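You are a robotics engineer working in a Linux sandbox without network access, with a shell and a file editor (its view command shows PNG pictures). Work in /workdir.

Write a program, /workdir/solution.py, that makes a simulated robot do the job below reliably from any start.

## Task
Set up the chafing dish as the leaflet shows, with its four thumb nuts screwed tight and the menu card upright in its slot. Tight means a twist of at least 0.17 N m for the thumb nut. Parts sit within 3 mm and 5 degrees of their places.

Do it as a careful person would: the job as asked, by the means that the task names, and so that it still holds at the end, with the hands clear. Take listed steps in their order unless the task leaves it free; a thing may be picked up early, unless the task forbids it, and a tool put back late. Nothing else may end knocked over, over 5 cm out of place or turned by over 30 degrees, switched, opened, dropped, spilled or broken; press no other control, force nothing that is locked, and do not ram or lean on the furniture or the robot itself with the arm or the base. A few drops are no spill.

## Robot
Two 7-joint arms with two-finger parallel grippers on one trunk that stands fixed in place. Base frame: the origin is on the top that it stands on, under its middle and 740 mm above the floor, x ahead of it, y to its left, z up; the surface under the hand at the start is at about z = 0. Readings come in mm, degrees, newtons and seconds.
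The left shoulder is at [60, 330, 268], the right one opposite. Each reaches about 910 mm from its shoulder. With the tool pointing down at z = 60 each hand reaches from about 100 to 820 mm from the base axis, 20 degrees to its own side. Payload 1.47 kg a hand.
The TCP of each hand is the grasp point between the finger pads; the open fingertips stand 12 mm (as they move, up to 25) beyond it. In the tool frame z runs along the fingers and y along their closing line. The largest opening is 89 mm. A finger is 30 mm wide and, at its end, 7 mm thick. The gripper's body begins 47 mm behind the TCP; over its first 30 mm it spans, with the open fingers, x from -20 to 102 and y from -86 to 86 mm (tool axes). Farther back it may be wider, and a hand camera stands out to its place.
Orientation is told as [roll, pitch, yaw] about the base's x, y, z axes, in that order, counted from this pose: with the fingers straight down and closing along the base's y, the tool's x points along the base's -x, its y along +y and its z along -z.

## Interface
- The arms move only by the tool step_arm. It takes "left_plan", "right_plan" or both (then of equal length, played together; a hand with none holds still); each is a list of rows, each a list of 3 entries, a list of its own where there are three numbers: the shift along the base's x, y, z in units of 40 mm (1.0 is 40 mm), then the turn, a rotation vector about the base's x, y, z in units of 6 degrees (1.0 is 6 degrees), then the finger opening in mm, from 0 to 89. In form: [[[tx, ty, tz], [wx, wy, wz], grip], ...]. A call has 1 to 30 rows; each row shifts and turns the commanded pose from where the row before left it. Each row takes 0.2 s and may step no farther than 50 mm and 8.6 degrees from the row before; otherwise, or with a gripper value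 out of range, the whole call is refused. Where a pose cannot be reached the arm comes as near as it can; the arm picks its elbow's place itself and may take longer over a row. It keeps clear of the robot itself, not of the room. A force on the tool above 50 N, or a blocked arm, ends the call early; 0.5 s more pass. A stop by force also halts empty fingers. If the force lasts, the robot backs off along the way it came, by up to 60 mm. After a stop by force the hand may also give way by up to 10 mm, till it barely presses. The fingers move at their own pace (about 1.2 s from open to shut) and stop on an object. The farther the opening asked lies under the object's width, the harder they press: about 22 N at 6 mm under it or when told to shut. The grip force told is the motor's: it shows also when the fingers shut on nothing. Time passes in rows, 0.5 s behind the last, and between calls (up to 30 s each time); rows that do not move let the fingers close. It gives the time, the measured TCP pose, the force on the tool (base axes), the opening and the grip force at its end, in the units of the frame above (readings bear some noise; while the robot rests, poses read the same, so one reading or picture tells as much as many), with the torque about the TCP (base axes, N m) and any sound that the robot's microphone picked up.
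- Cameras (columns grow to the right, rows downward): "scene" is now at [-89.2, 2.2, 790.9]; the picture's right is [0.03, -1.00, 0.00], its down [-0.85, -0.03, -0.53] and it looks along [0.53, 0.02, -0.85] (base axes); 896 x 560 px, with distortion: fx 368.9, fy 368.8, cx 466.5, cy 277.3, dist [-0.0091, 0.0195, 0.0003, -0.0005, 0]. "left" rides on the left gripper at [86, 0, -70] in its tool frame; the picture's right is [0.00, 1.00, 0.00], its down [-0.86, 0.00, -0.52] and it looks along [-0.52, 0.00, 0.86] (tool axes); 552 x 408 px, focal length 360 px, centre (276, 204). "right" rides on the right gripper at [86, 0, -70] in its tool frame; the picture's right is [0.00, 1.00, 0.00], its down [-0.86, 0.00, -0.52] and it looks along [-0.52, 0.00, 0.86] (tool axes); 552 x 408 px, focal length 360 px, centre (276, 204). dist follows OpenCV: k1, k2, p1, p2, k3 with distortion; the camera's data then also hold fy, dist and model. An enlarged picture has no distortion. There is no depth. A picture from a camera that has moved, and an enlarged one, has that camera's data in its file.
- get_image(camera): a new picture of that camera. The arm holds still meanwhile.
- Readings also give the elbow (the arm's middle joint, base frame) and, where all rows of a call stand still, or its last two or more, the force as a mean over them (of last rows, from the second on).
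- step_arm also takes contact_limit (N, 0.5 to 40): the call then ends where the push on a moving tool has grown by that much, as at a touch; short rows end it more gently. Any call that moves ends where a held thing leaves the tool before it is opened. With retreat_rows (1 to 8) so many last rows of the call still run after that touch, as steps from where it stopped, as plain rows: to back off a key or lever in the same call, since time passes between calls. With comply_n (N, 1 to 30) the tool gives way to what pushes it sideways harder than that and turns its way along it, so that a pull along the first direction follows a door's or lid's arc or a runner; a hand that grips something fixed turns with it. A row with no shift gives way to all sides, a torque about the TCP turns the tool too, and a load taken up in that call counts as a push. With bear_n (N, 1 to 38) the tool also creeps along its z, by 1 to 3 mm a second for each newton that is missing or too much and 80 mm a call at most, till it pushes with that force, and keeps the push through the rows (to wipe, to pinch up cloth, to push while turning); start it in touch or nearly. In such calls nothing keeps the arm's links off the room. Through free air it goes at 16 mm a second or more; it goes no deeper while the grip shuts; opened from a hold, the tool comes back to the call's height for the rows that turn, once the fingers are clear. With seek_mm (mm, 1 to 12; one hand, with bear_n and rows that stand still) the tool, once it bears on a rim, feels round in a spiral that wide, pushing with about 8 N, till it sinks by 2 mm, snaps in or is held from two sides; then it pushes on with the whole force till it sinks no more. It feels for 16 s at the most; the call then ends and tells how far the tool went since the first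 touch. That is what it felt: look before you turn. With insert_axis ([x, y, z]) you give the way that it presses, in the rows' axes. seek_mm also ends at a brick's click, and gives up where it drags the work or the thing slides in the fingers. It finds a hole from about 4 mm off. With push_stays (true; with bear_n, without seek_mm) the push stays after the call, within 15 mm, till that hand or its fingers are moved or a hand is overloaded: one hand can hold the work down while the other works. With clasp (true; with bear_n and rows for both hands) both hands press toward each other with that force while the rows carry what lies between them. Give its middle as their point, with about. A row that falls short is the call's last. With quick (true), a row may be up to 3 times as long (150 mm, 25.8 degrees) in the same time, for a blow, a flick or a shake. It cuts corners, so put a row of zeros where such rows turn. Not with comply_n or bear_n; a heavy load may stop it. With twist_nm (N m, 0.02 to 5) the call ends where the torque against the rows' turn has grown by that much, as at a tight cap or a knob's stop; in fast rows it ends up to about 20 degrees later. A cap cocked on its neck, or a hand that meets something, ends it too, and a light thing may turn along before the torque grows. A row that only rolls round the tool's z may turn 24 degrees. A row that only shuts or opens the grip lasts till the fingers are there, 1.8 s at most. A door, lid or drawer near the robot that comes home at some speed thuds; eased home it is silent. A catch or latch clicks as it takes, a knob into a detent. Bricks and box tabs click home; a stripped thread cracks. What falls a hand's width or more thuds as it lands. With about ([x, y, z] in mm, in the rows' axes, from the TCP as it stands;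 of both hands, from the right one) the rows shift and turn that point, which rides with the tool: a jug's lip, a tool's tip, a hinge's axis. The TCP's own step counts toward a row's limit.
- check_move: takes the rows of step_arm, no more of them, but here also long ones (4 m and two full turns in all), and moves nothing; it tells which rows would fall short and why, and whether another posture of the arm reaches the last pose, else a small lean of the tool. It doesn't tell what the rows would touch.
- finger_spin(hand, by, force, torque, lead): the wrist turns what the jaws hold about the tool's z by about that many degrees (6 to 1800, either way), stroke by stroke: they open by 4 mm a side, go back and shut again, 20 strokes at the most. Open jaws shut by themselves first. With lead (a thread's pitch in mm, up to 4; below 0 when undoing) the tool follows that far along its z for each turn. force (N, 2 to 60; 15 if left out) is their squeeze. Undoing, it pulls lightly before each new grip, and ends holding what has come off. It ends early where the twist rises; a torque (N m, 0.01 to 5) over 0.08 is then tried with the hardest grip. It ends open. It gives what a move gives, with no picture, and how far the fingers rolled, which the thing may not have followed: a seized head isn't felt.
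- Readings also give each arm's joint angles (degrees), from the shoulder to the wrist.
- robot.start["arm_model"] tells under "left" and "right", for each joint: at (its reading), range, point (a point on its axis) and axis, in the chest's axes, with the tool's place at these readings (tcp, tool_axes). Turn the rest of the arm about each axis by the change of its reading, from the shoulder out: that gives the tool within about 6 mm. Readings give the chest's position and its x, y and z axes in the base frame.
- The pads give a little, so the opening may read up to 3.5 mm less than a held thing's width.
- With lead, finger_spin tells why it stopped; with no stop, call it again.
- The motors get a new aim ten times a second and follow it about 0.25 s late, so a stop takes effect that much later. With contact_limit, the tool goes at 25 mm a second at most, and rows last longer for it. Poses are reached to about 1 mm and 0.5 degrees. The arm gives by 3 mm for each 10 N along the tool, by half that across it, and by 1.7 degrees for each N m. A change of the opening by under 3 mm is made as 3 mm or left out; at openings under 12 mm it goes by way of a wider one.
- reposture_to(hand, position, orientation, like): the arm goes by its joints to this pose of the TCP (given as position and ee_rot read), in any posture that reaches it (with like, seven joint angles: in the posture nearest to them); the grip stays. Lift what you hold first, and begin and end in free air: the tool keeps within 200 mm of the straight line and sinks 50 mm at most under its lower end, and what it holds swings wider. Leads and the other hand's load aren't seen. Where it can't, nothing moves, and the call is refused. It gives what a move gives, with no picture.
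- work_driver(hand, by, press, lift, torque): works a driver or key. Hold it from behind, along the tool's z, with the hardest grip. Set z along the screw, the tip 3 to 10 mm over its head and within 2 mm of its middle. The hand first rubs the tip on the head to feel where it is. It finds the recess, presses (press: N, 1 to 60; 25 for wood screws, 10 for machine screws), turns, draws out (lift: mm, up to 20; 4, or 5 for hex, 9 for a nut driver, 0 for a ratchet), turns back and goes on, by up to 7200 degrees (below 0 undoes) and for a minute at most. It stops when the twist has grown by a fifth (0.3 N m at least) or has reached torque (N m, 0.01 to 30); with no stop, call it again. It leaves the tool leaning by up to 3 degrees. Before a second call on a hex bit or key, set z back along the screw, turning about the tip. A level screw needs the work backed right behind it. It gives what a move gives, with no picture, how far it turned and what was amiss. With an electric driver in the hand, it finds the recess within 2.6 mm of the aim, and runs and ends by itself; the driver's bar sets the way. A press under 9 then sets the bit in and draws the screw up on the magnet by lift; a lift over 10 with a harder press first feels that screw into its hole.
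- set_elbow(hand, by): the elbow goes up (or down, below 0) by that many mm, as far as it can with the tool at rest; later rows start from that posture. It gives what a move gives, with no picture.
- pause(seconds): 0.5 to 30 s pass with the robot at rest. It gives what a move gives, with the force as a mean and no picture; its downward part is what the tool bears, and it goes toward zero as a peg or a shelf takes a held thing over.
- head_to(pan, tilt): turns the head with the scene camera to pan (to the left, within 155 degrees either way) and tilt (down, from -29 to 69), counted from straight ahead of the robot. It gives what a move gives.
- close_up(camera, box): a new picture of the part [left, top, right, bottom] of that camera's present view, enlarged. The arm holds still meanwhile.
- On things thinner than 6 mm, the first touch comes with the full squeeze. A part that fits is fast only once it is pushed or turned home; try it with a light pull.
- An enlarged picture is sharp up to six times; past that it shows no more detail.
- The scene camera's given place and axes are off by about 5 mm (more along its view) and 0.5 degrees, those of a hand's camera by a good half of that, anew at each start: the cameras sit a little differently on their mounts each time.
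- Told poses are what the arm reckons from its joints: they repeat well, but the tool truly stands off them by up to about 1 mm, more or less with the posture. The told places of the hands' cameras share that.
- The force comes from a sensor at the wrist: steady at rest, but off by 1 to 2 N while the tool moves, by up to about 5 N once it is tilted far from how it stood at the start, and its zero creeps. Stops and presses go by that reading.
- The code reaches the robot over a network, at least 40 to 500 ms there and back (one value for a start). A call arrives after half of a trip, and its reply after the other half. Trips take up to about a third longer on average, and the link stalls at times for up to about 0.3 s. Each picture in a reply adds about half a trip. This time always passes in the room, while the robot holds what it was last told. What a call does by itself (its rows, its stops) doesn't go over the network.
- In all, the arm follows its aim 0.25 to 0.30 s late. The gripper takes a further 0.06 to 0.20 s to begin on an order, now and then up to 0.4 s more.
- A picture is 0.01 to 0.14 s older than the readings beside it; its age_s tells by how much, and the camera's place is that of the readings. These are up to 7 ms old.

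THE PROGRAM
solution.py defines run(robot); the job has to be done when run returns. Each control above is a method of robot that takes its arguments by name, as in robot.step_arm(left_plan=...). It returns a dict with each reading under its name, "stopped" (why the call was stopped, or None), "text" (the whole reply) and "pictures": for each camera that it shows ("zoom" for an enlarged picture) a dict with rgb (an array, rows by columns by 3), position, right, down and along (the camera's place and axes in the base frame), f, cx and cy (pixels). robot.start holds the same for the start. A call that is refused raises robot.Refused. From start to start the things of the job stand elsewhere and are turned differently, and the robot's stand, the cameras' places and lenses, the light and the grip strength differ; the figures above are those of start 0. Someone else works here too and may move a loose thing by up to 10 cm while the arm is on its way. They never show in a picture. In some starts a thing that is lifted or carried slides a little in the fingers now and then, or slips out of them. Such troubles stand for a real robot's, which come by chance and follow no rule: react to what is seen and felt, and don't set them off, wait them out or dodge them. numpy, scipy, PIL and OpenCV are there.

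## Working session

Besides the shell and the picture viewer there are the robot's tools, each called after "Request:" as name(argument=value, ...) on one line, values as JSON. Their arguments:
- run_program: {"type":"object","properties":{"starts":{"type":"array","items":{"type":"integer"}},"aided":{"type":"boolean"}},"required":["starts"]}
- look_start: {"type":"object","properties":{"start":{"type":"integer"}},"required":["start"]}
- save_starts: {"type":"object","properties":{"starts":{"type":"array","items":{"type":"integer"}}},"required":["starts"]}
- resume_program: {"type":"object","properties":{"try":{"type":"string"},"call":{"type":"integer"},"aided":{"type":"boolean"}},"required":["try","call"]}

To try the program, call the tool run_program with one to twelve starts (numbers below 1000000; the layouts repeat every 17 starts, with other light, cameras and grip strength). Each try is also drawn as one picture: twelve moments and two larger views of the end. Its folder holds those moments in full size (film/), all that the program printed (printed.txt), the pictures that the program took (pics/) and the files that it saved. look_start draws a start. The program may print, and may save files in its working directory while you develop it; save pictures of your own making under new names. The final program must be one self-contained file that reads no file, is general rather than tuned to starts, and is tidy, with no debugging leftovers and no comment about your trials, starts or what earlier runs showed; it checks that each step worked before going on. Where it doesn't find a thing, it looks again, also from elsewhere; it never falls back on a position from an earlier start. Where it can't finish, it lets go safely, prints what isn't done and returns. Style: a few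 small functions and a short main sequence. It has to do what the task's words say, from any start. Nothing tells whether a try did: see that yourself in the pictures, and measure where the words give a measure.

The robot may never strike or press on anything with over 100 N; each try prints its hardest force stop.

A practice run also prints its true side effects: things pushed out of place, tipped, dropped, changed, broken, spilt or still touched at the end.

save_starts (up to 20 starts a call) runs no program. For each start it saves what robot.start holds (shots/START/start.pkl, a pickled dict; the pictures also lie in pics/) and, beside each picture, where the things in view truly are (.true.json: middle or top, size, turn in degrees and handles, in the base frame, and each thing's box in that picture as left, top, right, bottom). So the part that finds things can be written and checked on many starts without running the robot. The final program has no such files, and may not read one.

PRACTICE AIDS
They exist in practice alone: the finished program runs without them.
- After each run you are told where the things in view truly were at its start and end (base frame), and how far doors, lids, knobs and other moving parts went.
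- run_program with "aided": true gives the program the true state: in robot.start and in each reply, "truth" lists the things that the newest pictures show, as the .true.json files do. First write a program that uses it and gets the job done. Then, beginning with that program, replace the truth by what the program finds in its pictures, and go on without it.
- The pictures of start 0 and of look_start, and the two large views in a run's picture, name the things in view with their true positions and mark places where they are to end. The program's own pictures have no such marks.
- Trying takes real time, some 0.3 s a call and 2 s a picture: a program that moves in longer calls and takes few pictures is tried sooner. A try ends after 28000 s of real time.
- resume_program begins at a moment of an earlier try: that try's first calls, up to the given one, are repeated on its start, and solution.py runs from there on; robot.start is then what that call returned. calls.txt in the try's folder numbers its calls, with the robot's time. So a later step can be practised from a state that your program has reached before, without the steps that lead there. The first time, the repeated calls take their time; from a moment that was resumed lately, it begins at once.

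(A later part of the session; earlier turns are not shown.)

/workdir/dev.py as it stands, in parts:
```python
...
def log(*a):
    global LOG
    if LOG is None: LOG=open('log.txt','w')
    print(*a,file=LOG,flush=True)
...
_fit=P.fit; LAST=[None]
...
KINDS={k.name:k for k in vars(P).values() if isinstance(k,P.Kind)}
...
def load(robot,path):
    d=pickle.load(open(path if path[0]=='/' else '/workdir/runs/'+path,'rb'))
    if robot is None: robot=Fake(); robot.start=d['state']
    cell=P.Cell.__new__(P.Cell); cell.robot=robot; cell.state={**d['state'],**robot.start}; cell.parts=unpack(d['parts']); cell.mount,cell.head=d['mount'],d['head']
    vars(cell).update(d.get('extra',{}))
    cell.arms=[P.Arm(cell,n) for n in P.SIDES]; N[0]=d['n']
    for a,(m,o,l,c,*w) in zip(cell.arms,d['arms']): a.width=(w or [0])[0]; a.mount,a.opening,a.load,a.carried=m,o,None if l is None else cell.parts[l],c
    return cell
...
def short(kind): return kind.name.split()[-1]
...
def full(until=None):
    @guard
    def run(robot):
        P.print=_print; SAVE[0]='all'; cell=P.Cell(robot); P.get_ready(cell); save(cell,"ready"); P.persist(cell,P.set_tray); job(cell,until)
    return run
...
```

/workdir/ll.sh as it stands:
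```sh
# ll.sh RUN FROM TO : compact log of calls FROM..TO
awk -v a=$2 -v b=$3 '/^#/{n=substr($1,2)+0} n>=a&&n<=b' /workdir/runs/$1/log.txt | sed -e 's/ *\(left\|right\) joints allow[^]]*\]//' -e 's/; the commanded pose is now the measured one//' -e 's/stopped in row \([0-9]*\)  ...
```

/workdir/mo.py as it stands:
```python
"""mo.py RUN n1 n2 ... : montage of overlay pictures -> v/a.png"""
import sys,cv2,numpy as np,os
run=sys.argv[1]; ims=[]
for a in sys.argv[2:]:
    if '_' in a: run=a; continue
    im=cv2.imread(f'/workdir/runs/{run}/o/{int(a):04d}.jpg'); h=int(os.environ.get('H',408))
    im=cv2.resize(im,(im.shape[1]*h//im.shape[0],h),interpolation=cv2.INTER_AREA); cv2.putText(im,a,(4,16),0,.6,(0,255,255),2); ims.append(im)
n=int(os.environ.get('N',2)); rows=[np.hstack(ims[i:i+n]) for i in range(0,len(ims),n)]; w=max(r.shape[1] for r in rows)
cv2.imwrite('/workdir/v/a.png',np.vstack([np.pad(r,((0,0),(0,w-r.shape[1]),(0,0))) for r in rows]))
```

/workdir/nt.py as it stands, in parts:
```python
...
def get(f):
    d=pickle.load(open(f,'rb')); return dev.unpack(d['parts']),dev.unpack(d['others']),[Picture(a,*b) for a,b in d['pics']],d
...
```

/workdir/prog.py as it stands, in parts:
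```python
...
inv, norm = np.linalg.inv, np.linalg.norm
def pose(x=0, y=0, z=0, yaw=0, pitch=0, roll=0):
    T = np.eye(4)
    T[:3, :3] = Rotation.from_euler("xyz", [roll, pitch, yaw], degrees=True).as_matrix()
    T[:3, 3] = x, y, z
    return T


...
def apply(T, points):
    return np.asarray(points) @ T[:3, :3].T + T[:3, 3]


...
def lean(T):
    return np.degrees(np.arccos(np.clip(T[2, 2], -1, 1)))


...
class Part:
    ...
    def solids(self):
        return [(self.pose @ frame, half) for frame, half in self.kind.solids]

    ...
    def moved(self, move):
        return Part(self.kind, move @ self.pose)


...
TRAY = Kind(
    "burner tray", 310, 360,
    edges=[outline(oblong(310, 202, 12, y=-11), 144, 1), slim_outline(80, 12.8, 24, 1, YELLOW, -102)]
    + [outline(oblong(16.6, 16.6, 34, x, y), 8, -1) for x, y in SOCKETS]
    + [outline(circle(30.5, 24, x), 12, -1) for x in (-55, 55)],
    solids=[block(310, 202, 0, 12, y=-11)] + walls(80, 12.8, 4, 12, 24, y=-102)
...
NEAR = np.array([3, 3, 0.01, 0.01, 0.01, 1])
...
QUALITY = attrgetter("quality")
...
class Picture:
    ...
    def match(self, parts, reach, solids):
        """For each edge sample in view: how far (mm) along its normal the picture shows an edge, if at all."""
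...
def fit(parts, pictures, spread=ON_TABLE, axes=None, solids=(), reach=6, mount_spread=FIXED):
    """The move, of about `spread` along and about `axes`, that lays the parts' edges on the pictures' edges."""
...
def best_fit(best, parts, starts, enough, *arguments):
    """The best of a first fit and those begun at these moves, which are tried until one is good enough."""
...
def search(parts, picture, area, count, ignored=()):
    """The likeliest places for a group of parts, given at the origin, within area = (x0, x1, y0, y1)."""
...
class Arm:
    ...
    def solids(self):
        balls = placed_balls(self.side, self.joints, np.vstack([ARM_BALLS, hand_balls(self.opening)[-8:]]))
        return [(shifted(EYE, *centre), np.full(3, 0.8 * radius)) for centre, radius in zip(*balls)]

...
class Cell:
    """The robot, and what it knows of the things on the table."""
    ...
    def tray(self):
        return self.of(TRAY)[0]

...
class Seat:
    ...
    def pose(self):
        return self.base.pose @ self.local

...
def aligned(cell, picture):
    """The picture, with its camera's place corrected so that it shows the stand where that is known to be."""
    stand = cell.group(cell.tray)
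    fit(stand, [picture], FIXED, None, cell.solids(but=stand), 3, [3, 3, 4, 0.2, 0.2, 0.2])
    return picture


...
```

```bash
cd /workdir && cat > acc.py <<'EOF'
import numpy as np
D={136:(525,-119,138,[(519,-127),(518,-127),(557,-162),(478,-92),(558,-163),(478,-92),(586,-51)]),
139:(500,-138,132,[(490,-146),(491,-146),(528,-185),(456,-107),(528,-186),(455,-107),(568,-77)]),
143:(531,-95,136,[(523,-105),(525,-104),(564,-140),(486,-68),(565,-140),(486,-68),(594,-30)]),
144:(546,-108,141,[(540,-117),(539,-118),(581,-151),(499,-85),(581,-151),(498,-85),(604,-38)]),
145:(528,-102,128,[(519,-110),(520,-110),(553,-151),(486,-68),(553,-151),(487,-67),(599,-45)]),
148:(530,-110,144,[(525,-119),(524,-119),(567,-150),(482,-87),(568,-150),(482,-86),(585,-37)]),
149:(515,97,84,[(505,99),(506,99),(500,46),(511,151),(500,46),(510,150),(605.5,87.5)]),
150:(537,-117,131,[(529,-125),(530,-125),(564,-165),(494,-85),(566,-164),(495,-84),(606,-57)])}
N=np.array([(0,11),(0,11),(-53,11),(53,11),(-53,11),(53,11),(0,-91)]); A=[]
for k,(x,y,a,ps) in D.items():
    c,s=np.cos(np.radians(a)),np.sin(np.radians(a)); e=(np.array(ps)-[x,y])@[[c,-s],[s,c]]-N; A.append(e)
    print(k,*[f'({u:4.1f},{v:4.1f})' for u,v in e],'max',np.hypot(*e.T).max().round(1))
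print('mean',np.mean(A,0).round(1).tolist()); print('sd',np.std(A,0).round(1).tolist())
EOF
python acc.py
```

```text
136 (-0.9,-1.0) (-0.2,-0.4) ( 0.4,-0.5) (-0.0, 0.4) (-1.0,-0.4) (-0.0, 0.4) ( 0.2,-0.4) max 1.4
139 ( 0.7, 1.8) ( 0.1, 1.0) (-0.7,-0.4) (-0.5, 1.0) (-1.4, 0.3) ( 0.1, 1.7) (-0.2,-0.4) max 1.9
143 (-1.2, 1.8) (-1.9,-0.4) (-2.0,-1.6) (-1.9, 0.8) (-2.7,-2.2) (-1.9, 0.8) (-0.2, 0.5) max 3.5
144 (-1.0,-0.2) (-0.9, 1.2) (-1.3, 0.4) (-2.0, 0.7) (-1.3, 0.4) (-1.2, 1.3) (-1.0, 0.1) max 2.1
145 (-0.8, 1.0) (-1.4, 0.2) (-1.0,-0.5) (-0.3, 1.2) (-1.0,-0.5) (-0.2,-0.2) ( 1.2,-0.0) max 1.4
148 (-1.2,-0.8) (-0.4,-0.2) (-0.4,-0.4) (-0.6,-1.4) (-1.3,-1.0) (-0.1,-2.2) (-1.6,-0.4) max 2.2
149 ( 0.9,-0.8) ( 1.0,-1.8) ( 0.7,-1.4) ( 0.3,-1.4) ( 0.7,-1.4) (-0.8,-0.5) ( 0.0, 0.0) max 2.1
150 (-0.8, 0.3) (-1.4,-0.5) (-0.9, 0.1) (-0.6, 0.5) (-1.5,-2.1) (-0.5,-1.0) ( 0.0,-0.4) max 2.5
mean [[-0.5, 0.2], [-0.6, -0.1], [-0.6, -0.5], [-0.7, 0.2], [-1.2, -0.9], [-0.6, 0.0], [-0.2, -0.1]]
sd [[0.8, 1.1], [0.9, 0.9], [0.8, 0.6], [0.8, 1.0], [0.9, 0.9], [0.7, 1.2], [0.8, 0.3]]
```

```bash
cd /workdir && export OMP_NUM_THREADS=1 && cat > ac2.py <<'EOF'
"""inspections of seated parts: measured offset from the place on the tray, against the true one"""
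from nt import *
import re
NOM={'frame':[(0,0)],'pan':[(0,0)],'dish':[(-53,0),(53,0)],'lid':[(-53,0),(53,0)]}
def cases(pattern):
    for run in sorted(glob.glob('runs/'+pattern)):
        n=0; tray=None; out=[]
        for l in open(run+'/log.txt'):
            if l[0]=='#': n=int(l.split()[0][1:])
            m=re.match(r'\s+fit (.*?) (\d+) OK q(\S+) n\d+ \((.*?)\|\S+ \S+ (\S+)\).* err\[(.*?)\] yaw(\S+)',l)
            if not m: continue
            k=dev.KINDS[m[1]]; T=pose(*map(float,m[4].split()),float(m[5])); mid=Part(k,T).middle-np.array(m[6].split(),float)
            if k is TRAY: tray=pose(*mid.round(),round(float(m[5])-float(m[7])))@pose(0,11,-17)
            elif dev.short(k) in NOM and T[2,3]>70:
                f=f'{run}/o/{n:04d}_{dev.short(k)}.pkl'; d=pickle.load(open(f,'rb'))
                if len(d['pics'])>1: out.append((f,mid.round()))
        for f,mid in out: yield f,apply(inv(tray),mid)[:2]
if __name__=='__main__':
    E={}; last=None
    for f,true in cases(sys.argv[1]):
        parts,others,pics,d=get(f); tray=[p for p in others if p.kind is TRAY][0]; k=dev.short(parts[0].kind); solids=[s for p in others for s in p.solids]
        nom=min(NOM[k],key=lambda a:norm(true-a)); row=[]
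        for ps in (pics,pics[:1],pics[1:]):
            r=dev._fit(parts,ps,d['a'][0],solids=solids,reach=3); row.append(apply(inv(tray.pose),parts[0].moved(r.move).middle)[:2]-true)
        r=dev._fit(parts,pics[:1],d['a'][0],solids=solids,reach=3); q=parts[0].moved(r.move)
        t=dev._fit([tray],pics[:1],NEAR,solids=[s for p in others+[q] if p is not tray for s in p.solids],reach=3)
        row.append(apply(inv(t.move@tray.pose),q.middle)[:2]-true); E.setdefault(k,[]).append(row)
        if len(sys.argv)>2: print(f[5:-4],(true-nom).round(1),*[a.round(1) for a in row],f'{t.quality:.2f} {t.count}')
    for k,v in E.items(): print(k,len(v),'both/hand/head/hand+tray mean',np.mean(v,0).round(1).tolist(),'rms',np.sqrt(np.mean(np.square(v),(0,2))).round(2))
EOF
python ac2.py '034*' v | awk 'NR%1==0' | grep -E "143|150|rms"
```

```text
034_start143/o/0291_frame [-1.2  0.3] [1.3 0.3] [0.9 0.3] [ 1.1 -0. ] [0.9 0.3] 0.87 144
034_start143/o/0523_pan [-1.9 -0.4] [ 2.2 -1.1] [ 1.2 -1. ] [ 1.8 -1.6] [-0.3  0.2] 0.96 74
034_start143/o/0552_dish [-1.3 -0.9] [ 1.1 -1.8] [ 0.9 -0.9] [ 1.2 -1.9] [0.  0.1] 0.95 56
034_start143/o/0581_dish [-1.9  0.8] [ 1.3 -2.1] [ 1.4 -2. ] [ 1.3 -2.1] [ 1.4 -2. ] 0.00 0
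034_start143/o/0610_lid [-2.7 -2.2] [1.7 0. ] [ 2.1 -0.1] [ 1.3 -0.2] [ 2.1 -0.1] 0.00 0
034_start143/o/0642_lid [-1.9 -0.6] [ 0.3 -2. ] [-0.4 -1.7] [ 0.8 -2. ] [-0.2 -0.3] 0.75 45
034_start143/o/0656_lid [-1.9  0.8] [ 1.  -1.5] [ 0.6 -1.2] [ 0.7 -3.2] [ 0.6 -1.2] 0.00 0
034_start144/o/0311_frame [-1.8 -0.9] [ 1.9 -0.1] [ 0.5 -0.2] [ 1.5 -0.4] [ 0.3 -0.1] 0.92 143
034_start149/o/0295_frame [ 1.  -1.8] [-0.4  1.1] [-0.2  1.2] [-0.4  0.1] [-0.5  1.2] 0.96 143
034_start150/o/0308_frame [-1.4 -0.5] [ 1.4 -0.1] [ 0.6 -0.1] [ 1.3 -0.2] [-0.3  0.2] 0.90 140
034_start150/o/0485_pan [ 0.1 -1.8] [1.9 0.2] [0.8 0.6] [ 2.1 -0.2] [0.1 1. ] 0.95 74
034_start150/o/0501_pan [-1.4 -0.5] [ 2.3 -0.3] [ 1.3 -0.1] [ 2.4 -0.8] [0.6 0.2] 0.95 74
034_start150/o/0538_dish [-0.9  0.1] [ 1.9 -1.4] [ 1.5 -0.8] [ 2.4 -1.2] [ 0.2 -0.8] 0.86 71
034_start150/o/0571_dish [-0.6  0.5] [ 0.8 -0.8] [ 1.3 -0.3] [ 3.  -0.9] [0.2 0.8] 0.91 63
034_start150/o/0600_lid [-1.5 -2.1] [2.  0.3] [2.  0.2] [2.6 0.8] [2.  0.2] 0.00 0
034_start150/o/0636_lid [-0.5 -1. ] [1.1 0.3] [1.  0.4] [1.1 0.4] [1.  0.4] 0.00 0
frame 8 both/hand/head/hand+tray mean [[1.2, 0.2], [0.3, 0.1], [1.3, -0.0], [0.0, 0.2]] rms [1.06 0.52 1.17 0.52]
pan 9 both/hand/head/hand+tray mean [[1.5, -0.4], [0.7, -0.3], [1.5, -0.7], [0.2, 0.3]] rms [1.3  0.92 1.34 0.53]
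dish 17 both/hand/head/hand+tray mean [[0.6, -0.7], [0.5, -0.4], [0.8, -0.9], [0.4, -0.1]] rms [1.15 1.08 1.25 0.87]
lid 20 both/hand/head/hand+tray mean [[0.7, -0.3], [0.7, -0.1], [0.7, -0.6], [0.7, 0.1]] rms [0.94 0.97 1.1  0.97]
```

```bash
cd /workdir && W=165 sh ll.sh 034_start139 512 530 | grep -v "^#[0-9]* pic"; W=165 sh ll.sh 034_start139 608 629| grep -v "^#[0-9]* pic"; W=165 sh ll.sh 034_start148 476 482| grep -v "^#[0-9]* pic"; W=165 sh ll.sh 034_start148 621 625| grep -v "^#[0-9]* pic"
```

```text
#512 r=4x[ -3.6 1. -78.7 0.8 -2.5 0.1] g0 contact_limit=8  -> t1515.7 [411.6 -60.6 210.6] [0.9 2.4 -137.4] F [-0.3 0.0 -3.7] gap 4.5 24.4
 fit burner tray 12 OK q0.72 n100 (491.6 -145.2 -0.0|-0.0 0.0 132.3) d [-0.14 -0.06 0. ] [ 0. 0. -0.04] err[-0.3 0.2 0. ] yaw0.3 tilt0
 load water pan OK q0.90 n49 q0.21 n85 (491.8 -146.0 143.0|-0.3 0.7 132.4) d [ 0.7 -0.3 2.2] [-0.4 -0.6 -0. ] err[-0.6 -0.8 4. ] yaw-0.6 tilt3 vs1
#516 r=1x[ 0.6 0.4 -12.6 0.3 0.7 -0. ] g0 contact_limit=8  -> t1519.2 [413.0 -60.1 198.6] [0.4 2.1 -137.4] F [-0.3 0.4 -3.7] gap 4.5 24.1
#517 r=1x[-0.5 0. 0. 0. 0. 0. ] g0  -> t1520.3 [412.8 -60.0 198.2] [0.4 2.1 -137.4] F [-0.2 0.6 -3.5] gap 4.5 24.0
#518 r=1x[-0.4 -0. 0. 0. 0. 0. ] g0  -> t1521.4 [411.7 -59.6 198.8] [0.5 2.2 -137.3] F [-0.3 0.4 -3.7] gap 4.5 23.9
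#519 r=1x[ 0.2 -0.3 0.2 -0. 0.1 -0. ] g0  -> t1522.5 [411.8 -59.7 198.7] [0.4 2.1 -137.4] F [-0.3 0.4 -3.7] gap 4.5 23.9
#520 r=1x[ 0.1 -0.2 0. 0. 0. 0. ] g0  -> t1523.5 [411.8 -59.7 198.8] [0.4 2.1 -137.4] F [-0.4 0.2 -3.8] gap 4.5 24.5
#521 r=1x[ 0.1 -0.2 0. 0. 0. 0. ] g0  -> t1524.6 [412.5 -60.6 198.4] [0.4 2.1 -137.4] F [-0.7 0.3 -3.8] gap 4.5 24.6
#522 r=1x[-0.3 0.3 0. 0. 0. 0. ] g0  -> t1525.7 [412.4 -60.5 198.5] [0.4 2.1 -137.4] F [-0.3 0.3 -3.9] gap 4.5 24.4
#523 r=1x[-0.2 0.2 0. 0. 0. 0. ] g0  -> t1526.8 [411.2 -59.3 199.1] [0.5 2.1 -137.3] F [-0.5 0.4 -3.8] gap 4.5 24.3
#524 r=19x[ 0. 0. -55.6 0. 0. 0. ] g0 contact_limit=6  -> t1528.7 [412.1 -59.9 190.3] [0.6 2.4 -137.5] F [-0.8 0.2 -2.9] gap 4.0 23.9 STOP6 touch; the commanded pose
#525 r=16x[ 0. 0. -47.1 0. 0. 0. ] g0 contact_limit=6  -> t1530.2 [412.2 -59.6 189.5] [0.8 2.1 -137.2] F [0.1 0.3 -2.6] gap 4.0 24.2 STOP3 touch; the commanded pose 
#526 r=10x[0 0 0 0 0 0] g0 bear_n=8 seek_mm=3 insert_axis=[0 0 -1]  -> t1535.3 [407.7 -63.2 175.3] [0.9 10.1 -138.9] F [-0.2 -0.4 -1.2] gap 4.0 23.7 the right tool w
#527 r=1x[0. 0. 3. 0. 0. 0.] g0  -> t1536.5 [407.6 -63.4 177.5] [0.6 10.0 -138.8] F [0.5 -1.0 -4.2] gap 4.0 23.7
#528 r=12x[ 0. 0. -35. 0. 0. 0.] g0 contact_limit=6  -> t1538.1 [408.2 -62.5 175.7] [0.9 10.1 -138.8] F [-0.1 -0.7 -2.3] gap 4.0 23.8 STOP4 touch; the commanded pose
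#529 r=6x[0 0 0 0 0 0] g0  -> t1540.2 [408.2 -62.5 175.7] [0.9 10.1 -138.8] F [0.2 -0.7 -2.5] gap 4.0 23.7
== PRINT Trying again: the water pan doesn't go in
#530 r=14x[ 0. 0. 110.2 0. 0. 0. ] g0  -> t1543.9 [407.6 -62.4 285.8] [0.5 10.1 -138.9] F [0.0 0.1 -3.7] gap 4.5 23.9
 load food dish OK q0.44 n33 q0.68 n76 (450.1 -99.5 215.8|-0.7 -6.3 133.3) d [-4.3 7.2 5.6] [5.3 3.6 1.2] err[-3.8 3.7 6.6] yaw1.3 tilt2 vs6
#610 r=3x[ 1.2 0.2 -51.3 -5.1 -3.7 -1. ] g0 contact_limit=8  -> t1672.2 [394.3 -96.5 233.1] [6.5 -12.3 -140.1] F [-0.5 0.2 -3.1] gap 4.0 23.8
 fit burner tray 14 OK q0.79 n109 (491.0 -145.3 -0.0|-0.0 0.0 132.4) d [-0.25 0.26 0. ] [ 0. -0. 0.13] err[-0.8 0.1 0. ] yaw0.4 tilt0
 load food dish OK q0.51 n32 q0.69 n62 (454.1 -105.0 169.4|0.4 -1.1 133.1) d [-2.3 -0.3 0.4] [0.1 1. 0.5] err[-5.3 3.7 6.4] yaw2.1 tilt4 vs1
#614 r=1x[ -0. 0.3 -14.7 -0.5 -1.1 -0.7] g0 contact_limit=8  -> t1677.1 [393.5 -97.2 218.9] [7.9 -12.0 -141.0] F [-0.5 0.2 -3.1] gap 4.0 24.5
#615 r=1x[ 0.4 0.5 0. 0.2 -0. 0. ] g0  -> t1678.2 [394.0 -96.6 218.5] [7.9 -11.8 -141.1] F [-0.5 0.0 -3.1] gap 4.0 24.1
#616 r=1x[0.1 0.3 0. 0. 0. 0. ] g0  -> t1679.2 [394.0 -96.7 218.5] [7.9 -11.8 -141.1] F [-0.5 0.1 -3.2] gap 4.0 24.3
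#617 r=1x[0.1 0.4 0. 0. 0. 0. ] g0  -> t1680.3 [395.1 -95.7 218.6] [7.9 -11.8 -141.1] F [-0.4 0.2 -3.1] gap 4.0 24.3
#618 r=1x[-0.6 -0.2 0. 0. 0. 0. ] g0  -> t1681.4 [393.6 -95.8 218.4] [7.9 -11.8 -141.1] F [-0.5 -0.1 -3.0] gap 4.0 23.7
#619 r=1x[ 0.3 -0.1 0. 0. 0. 0. ] g0  -> t1682.5 [393.7 -95.8 218.4] [7.9 -11.8 -141.1] F [-0.4 0.1 -3.1] gap 4.0 23.8
#620 r=1x[ 0.2 -0.1 0. 0. 0. 0. ] g0  -> t1683.6 [394.8 -96.0 218.5] [7.9 -11.8 -141.1] F [-0.7 0.1 -3.3] gap 4.0 23.8
#621 r=1x[-0.4 0. 0. 0. 0. 0. ] g0  -> t1684.7 [394.7 -95.9 218.5] [7.9 -11.8 -141.1] F [-0.6 0.1 -3.1] gap 4.0 23.6
#622 r=26x[ 0. 0. -77.3 0. 0. 0. ] g0 contact_limit=6  -> t1686.8 [394.1 -95.0 209.3] [8.8 -11.3 -141.2] F [-0.3 0.5 -0.9] gap 4.0 24.2 STOP6 touch; the commanded po
#623 r=24x[ 0. 0. -69.2 0. 0. 0. ] g0 contact_limit=6  -> t1688.5 [394.0 -95.0 207.0] [9.2 -11.1 -141.2] F [-0.3 1.7 1.7] gap 4.5 24.6 STOP4 touch; the commanded pos
#624 r=10x[0 0 0 0 0 0] g0 bear_n=8 seek_mm=3 insert_axis=[0 0 -1]  -> t1692.5 [391.5 -93.4 197.8] [12.0 -10.9 -141.8] F [-0.2 0.7 1.8] gap 4.8 24.3 the right tool w
#625 r=1x[0. 0. 3. 0. 0. 0.] g0  -> t1693.6 [391.7 -93.1 200.4] [11.9 -10.9 -141.8] F [-0.3 0.1 1.4] gap 4.5 24.2
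#626 r=22x[ 0. 0. -63.1 0. 0. 0. ] g0 contact_limit=6  -> t1695.2 [391.5 -92.3 198.7] [12.4 -10.8 -142.1] F [-1.3 1.4 2.0] gap 4.5 24.1 STOP4 touch; the commanded po
#627 r=6x[0 0 0 0 0 0] g0  -> t1697.3 [391.5 -92.4 198.5] [12.4 -10.7 -142.1] F [-1.3 1.1 2.3] gap 4.5 24.6
== PRINT Trying again: the food dish doesn't go in
#628 r=9x[ 0. 0. 70.1 0. 0. 0. ] g0  -> t1700.0 [391.9 -93.3 267.4] [11.2 -11.2 -141.8] F [-0.6 0.2 -3.4] gap 4.0 24.4
== PRINT Trying again: the food dish can't be brought into its seat
#629 r=6x[0 0 0 0 0 0] g0  -> t1702.1 [391.7 -93.4 267.2] [11.2 -11.2 -141.8] F [-0.3 0.3 -3.2] gap 4.0 24.3
#476 rep right [1 16 0 107 0 58 -38]  -> t1323.5 [596.1 -321.9 172.9] [0.0 -0.2 -140.5] F [-0.1 -0.4 -0.5] gap 50.0 0.0
#477 r=1x[0 0 0 0 0 0] g70  -> t1325.6 [596.2 -321.3 173.1] [-0.1 -0.1 -140.6] F [-0.2 -0.3 -0.4] gap 69.9 0.1
 fit water pan 1 OK q0.81 n105 (669.0 -412.0 0.0|-0.0 0.0 129.2) d [-1.53 -0.45 -0. ] [-0. -0. -0.03] err[-0. -1. 0.] yaw0.2 tilt0
#479 r=4x[ -0.6 -0.8 -68.5 -0. -0.1 -0.2] g18  -> t1327.5 [595.4 -322.4 104.2] [0.0 0.0 -140.6] F [0.0 -0.3 -0.2] gap 18.4 0.1
 fit water pan 1 OK q0.84 n54 (670.0 -410.9 0.0|-0.0 0.0 129.3) d [ 1.01 1.09 -0. ] [-0. 0. 0.05] err[1. 0.1 0. ] yaw0.3 tilt0
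#481 r=2x[ 1.2 1.3 -31.6 -0. -0. -0.1] g18 contact_limit=6  -> t1329.9 [596.4 -321.6 77.2] [0.0 0.1 -141.0] F [-0.8 -0.1 0.2] gap 18.4 0.0 STOP2 touch; the commanded
== PRINT Trying again: the right hand was stopped: STOP2 touch; the commanded pose now lies on the row's line as far along as the tool got
#482 r=1x[0 0 0 0 0 0] g27  -> t1331.0 [596.5 -321.6 77.3] [0.1 0.1 -141.0] F [0.4 -0.1 -0.1] gap 27.3 0.1
#621 rep right [26 -16 -45 105 -11 85 0]  -> t1522.0 [441.2 -523.2 369.4] [-0.2 1.4 162.8] F [-0.3 -0.2 -0.3] gap 49.7 0.1
== PLAN dish lid right 13 (0.0 0.0 38.9|0.0 0.0 165.0) [70. 33. 0. 86. -0. 61. 38.] 2.0
#623 rep right [70 33 0 86 0 61 38] REFUSED it found no way there; nothing moved
== PRINT Trying again: reposture_to was refused: it found no way there; nothing moved
== PLAN dish lid right 13 (0.0 0.0 38.9|0.0 0.0 150.0) [70. 33. 0. 86. 0. 61. 53.] 1.8
#625 rep right [70 33 0 86 0 61 53]  -> t1528.0 [267.7 253.4 138.5] [0.1 0.0 -162.9] F [-0.2 0.6 -0.7] gap 49.7 0.1
```

```bash
cd /workdir && N=3 H=300 python mo.py 034_start139 514 515 608 609 612 613; grep -h "load \(water\|food\|dish\|pan\)" runs/034*/log.txt | sed -e 's/(.*) d//' -e 's/  */ /g' -e 's/ load//' | awk '{print}' | python -c "
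import sys,re,numpy as np
E={}
for l in sys.stdin:
    m=re.search(r'^ (\w+ \w+) \w+ (.*?) \[.*err\[(.*?)\] yaw(\S+) tilt(\S+) vs(\S+)',l)
    if m: E.setdefault(m[1],[]).append([*map(float,m[3].split()),float(m[4]),float(m[5])-float(m[6]),*map(float,re.findall(r'q(\S+)',m[2])[:2])])
np.set_printoptions(precision=2,suppress=True,linewidth=150)
for k,v in E.items():
    v=np.array(v); print(k,len(v),'mean',v.mean(0),'sd',v.std(0),'max',abs(v).max(0)[:5])
print(np.array(E['food dish']))
print(np.array(E['water pan']))
"
```

```text
pan frame 16 mean [0.28 0.26 0.15 0.08 0.06 0.69 0.78] sd [1.25 1.03 1.74 0.31 0.75 0.25 0.08] max [2.3 2.8 3.3 0.6 2. ]
water pan 18 mean [ 0.28  0.47  1.33 -0.07 -0.06  0.7   0.75] sd [0.84 1.15 2.36 0.42 0.97 0.27 0.25] max [1.9 2.9 6.6 1.1 2. ]
food dish 34 mean [ 0.09  0.66  0.84 -0.11  0.12  0.58  0.76] sd [1.48 1.08 1.66 0.63 1.02 0.12 0.07] max [5.3 3.7 6.6 2.1 4. ]
dish lid 32 mean [ 0.01  0.25 -0.17  0.08 -0.44  0.8   0.82] sd [0.76 0.81 0.74 0.44 0.83 0.08 0.13] max [2.6 3.  1.6 1.6 3. ]
[[-0.8   0.5   0.9   0.    0.    0.65  0.92]
 [-1.1   0.7   1.6  -0.6  -1.    0.72  0.77]
 [ 0.2   0.1   0.2  -0.7   0.    0.68  0.76]
 [-0.2   0.2   0.6  -0.2   0.    0.46  0.8 ]
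 [ 0.4   0.3  -0.   -0.5   0.    0.54  0.71]
 [-1.1   0.8   2.2  -0.1   0.    0.3   0.6 ]
 [-3.8   3.7   6.6   1.3  -4.    0.44  0.68]
 [-5.3   3.7   6.4   2.1   3.    0.51  0.69]
 [ 1.7  -0.   -0.4  -0.6   0.    0.63  0.78]
 [ 1.5   0.5   0.9  -0.7   0.    0.58  0.75]
 [ 0.7   1.1  -0.3  -1.    0.    0.61  0.77]
 [ 0.8   1.5   1.1  -1.    1.    0.65  0.69]
 [ 0.5   2.4  -0.4   0.4   0.    0.77  0.79]
 [ 0.3   2.3  -0.3  -0.2   1.    0.61  0.79]
 [-0.6   0.9   1.1  -0.4   0.    0.56  0.76]
 [ 0.5   0.5   0.7  -0.5   0.    0.69  0.76]
 [ 0.3  -0.2   0.9  -0.1   1.    0.56  0.74]
 [ 0.3  -0.3   0.5   0.    0.    0.73  0.77]
 [-0.3   0.1   0.5   0.1   0.    0.7   0.85]
 [-0.2   1.5   2.2   0.    0.    0.61  0.77]
 [ 1.4   1.4  -0.5   0.7   0.    0.45  0.84]
 [ 2.    1.4  -1.7   0.3   0.    0.78  0.78]
 [ 2.2  -0.2  -1.   -0.4   0.    0.64  0.83]
 [ 1.3   0.2   0.1  -0.7   1.    0.41  0.82]
 [-0.5  -1.2   1.7  -0.1   2.    0.64  0.67]
 [-0.4  -0.1   1.3  -0.2   1.    0.59  0.78]
 [-0.5   0.3   0.9   0.4  -1.    0.59  0.68]
 [ 0.3  -0.3   1.4   0.6   0.    0.74  0.86]
 [-0.2  -0.5   0.7  -0.3   0.    0.54  0.85]
 [-1.3  -0.    0.6  -0.1   0.    0.36  0.79]
 [ 0.8   1.   -0.4  -0.2   0.    0.57  0.71]
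 [ 1.1   0.7   1.2  -0.9   0.    0.52  0.66]
 [ 1.   -0.4  -0.5  -0.5   0.    0.4   0.75]
 [ 2.    0.   -0.2   0.2   0.    0.4   0.76]]
[[-1.5   0.6  -1.4  -0.2   0.    0.86  0.85]
 [-0.8   0.9  -0.1   0.    0.    0.91  0.71]
 [-0.3  -0.7   2.5  -0.7  -2.    0.9   0.16]
 [-0.6  -0.8   4.   -0.6   2.    0.9   0.21]
 [ 0.4  -0.2   6.6  -1.1  -1.    0.66  0.59]
 [ 1.4   1.3   3.7  -0.3   1.    0.85  0.84]
 [ 0.4   2.9   1.4   0.5   0.    0.22  0.84]
 [ 0.2   0.5   5.9  -0.3  -2.    0.78  0.82]
 [ 0.7   0.4  -1.1   0.4   0.    0.95  0.86]
 [ 0.8   0.8  -1.9   0.1  -1.    0.91  0.93]
 [ 1.7   2.6  -0.1   0.4   0.    0.41  0.98]
 [ 1.9   2.3   0.7   0.5   1.    0.39  0.9 ]
 [ 0.   -1.4  -0.7  -0.1   0.    0.14  0.9 ]
 [-0.3  -0.4  -0.2   0.1   0.    0.29  0.92]
 [ 0.    0.1   2.2  -0.    0.    0.77  0.91]
 [ 0.1   0.    1.3   0.1   0.    0.82  0.95]
 [ 0.9  -0.4   1.2   0.3   1.    0.92  0.29]
 [ 0.   -0.1  -0.1  -0.3   0.    0.92  0.8 ]]
```

View /workdir/v/a.png

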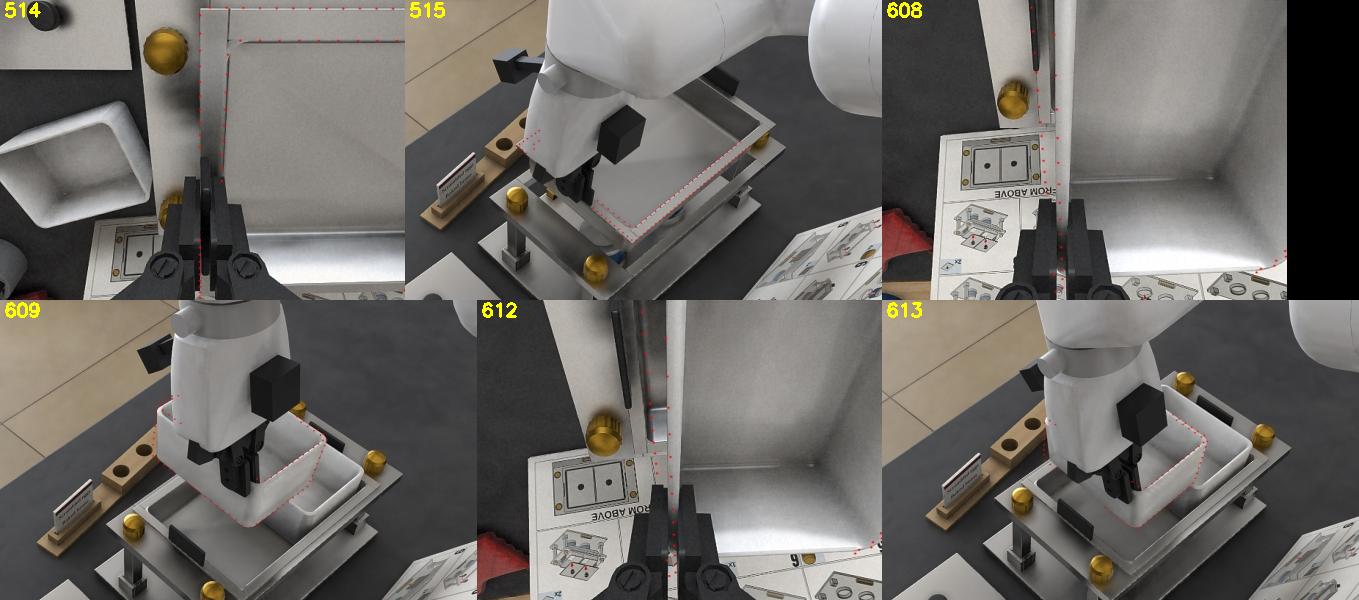

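```bash
cd /workdir && export OMP_NUM_THREADS=1 && cat > ld.py <<'EOF'
"""variants of check_load on the recorded cases"""
from nt import *
P.fit=dev._fit
SP=[1.5,.3,5,3,6,2]
def general(part,pictures,axes,solids,mid=0,bonus=0,spread=SP,reach=3):
    small=part.kind.size<100
    best=P.fit([part],pictures,np.full(6,0.1),solids=solids,reach=2); best.quality+=0.1*small+bonus
    if mid:
        r=P.fit([part],pictures,spread,axes,solids,reach); r.quality+=mid; best=max(best,r,key=QUALITY)
    slips=(product((0,10,20,30,40),[0],(0,-12,12)) if small else product([0],(0,-6,6,-12,12,-18,18,-24,24),(0,-7,7,-16,16)))
    slips=[axes@pose(0,0,-sunk,0,pitch,roll)@inv(axes) for sunk,roll,pitch in slips]
    for starts,enough in((slips[:1],1),(slips[1:],.72)): best=best_fit(best,[part],starts,enough,pictures,spread,axes,solids,8)
    return best
def many(part,pictures,axes,solids,rolls=(0,-2,2,-4,4),reach=3,pen=.01,enough=.72):
    small=part.kind.size<100
    def score(f): return f.quality-pen*min(10,abs(part.moved(f.move).corners-part.corners).max())
    best=P.fit([part],pictures,np.full(6,0.1),solids=solids,reach=2); best.quality+=0.1*small
    near=[(0,r,0,reach,9) for r in rolls]+[(0,0,0,8,9)]
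    far=[(*a,8,enough) for a in (product((0,10,20,30,40),[0],(0,-12,12)) if small else product([0],(0,-6,6,-12,12,-18,18,-24,24),(0,-7,7,-16,16)))]
    for sunk,roll,pitch,r,e in near+far[1:]:
        if best.quality<e:
            s=axes@pose(0,0,-sunk,0,pitch,roll)@inv(axes); f=P.fit([part.moved(s)],pictures,SP,axes,solids,r); f.move=f.move@s; best=max(best,f,key=score)
    return best
V={'none':lambda part,pictures,axes,solids:P.fit([part],pictures,np.full(6,0.01),solids=solids,reach=1),'old':general,'mid':lambda *a:general(*a,mid=.07),'many':many,'many0':lambda *a:many(*a,pen=0),'pen':lambda *a:many(*a,rolls=[0])}
def test(f):
    parts,others,pics,d=get(f); part=parts[0]
    if dev.short(part.kind) not in sys.argv[1].split(',') or not d['truth']: return None
    cell=P.Cell.__new__(P.Cell); cell.parts=parts+others
    for p in pics[1:]: aligned(cell,p)
    c,yaw,tilt=min(d['truth'],key=lambda a:norm(a[0]-part.middle)); out={}
    if norm(c-part.middle)>45: return None
    for k,v in V.items():
        r=v(part,pics,d['k']['axes'],cell.solids(but=parts)); q=part.moved(r.move); out[k]=[norm((q.middle-c)[:2]),(q.middle-c)[2],lean(q.pose)-tilt,r.quality]
    return f,dev.short(part.kind),out
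if __name__=='__main__':
    from multiprocessing import Pool
    R=[r for r in Pool(2).map(test,sorted(glob.glob('runs/03*/o/*_load.pkl'))) if r]; pickle.dump(R,open('/tmp/ld.pkl','wb'))
    for kind in sorted({r[1] for r in R}):
        for k in V:
            v=np.array([r[2][k] for r in R if r[1]==kind]); print(kind,len(v),k,'rms xy,z,tilt,q',np.sqrt((v**2).mean(0)),'max',abs(v).max(0)[:3],'n>3',(abs(v[:,:2])>3).sum(0))
EOF
time timeout 570 python ld.py dish,pan,frame
```

```text
dish 58 none rms xy,z,tilt,q [1.66 2.75 1.81 0.49] max [ 5.45 13.74  5.61] n>3 [4 6]
dish 58 old rms xy,z,tilt,q [1.68 1.53 0.94 0.74] max [6.45 6.65 4.36] n>3 [2 2]
dish 58 mid rms xy,z,tilt,q [1.67 1.49 0.86 0.78] max [6.45 6.65 4.36] n>3 [2 2]
dish 58 many rms xy,z,tilt,q [1.53 1.21 0.72 0.74] max [6.46 6.37 2.8 ] n>3 [1 1]
dish 58 many0 rms xy,z,tilt,q [1.68 1.52 0.93 0.74] max [6.46 6.65 4.36] n>3 [2 2]
dish 58 pen rms xy,z,tilt,q [1.54 1.25 0.71 0.74] max [6.45 6.42 2.77] n>3 [1 1]
frame 30 none rms xy,z,tilt,q [1.6  6.1  2.07 0.47] max [ 2.84 15.55  4.74] n>3 [ 0 15]
frame 30 old rms xy,z,tilt,q [1.61 1.82 0.6  0.79] max [3.56 3.77 1.58] n>3 [1 2]
frame 30 mid rms xy,z,tilt,q [1.61 1.85 0.62 0.84] max [3.56 3.77 1.63] n>3 [1 2]
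frame 30 many rms xy,z,tilt,q [1.63 1.91 0.66 0.79] max [3.64 4.35 1.99] n>3 [1 3]
frame 30 many0 rms xy,z,tilt,q [1.63 1.78 0.59 0.8 ] max [3.64 3.78 1.31] n>3 [1 2]
frame 30 pen rms xy,z,tilt,q [1.62 1.83 0.62 0.79] max [3.56 3.77 1.63] n>3 [1 2]
pan 34 none rms xy,z,tilt,q [ 4.22 12.84  6.21  0.56] max [15.94 40.91 19.88] n>3 [ 6 16]
pan 34 old rms xy,z,tilt,q [1.59 7.37 1.61 0.85] max [ 4.26 40.18  6.79] n>3 [3 9]
pan 34 mid rms xy,z,tilt,q [1.58 7.35 1.67 0.9 ] max [ 4.26 40.18  6.79] n>3 [ 4 10]
pan 34 many rms xy,z,tilt,q [1.69 7.3  1.53 0.85] max [ 4.26 40.18  6.79] n>3 [4 9]
pan 34 many0 rms xy,z,tilt,q [1.69 7.38 1.61 0.85] max [ 4.26 40.18  6.79] n>3 [ 4 10]
pan 34 pen rms xy,z,tilt,q [1.6  7.26 1.59 0.85] max [ 4.26 40.18  6.79] n>3 [3 9]
real	2m52.754s
user	5m11.493s
sys	0m1.563s
```

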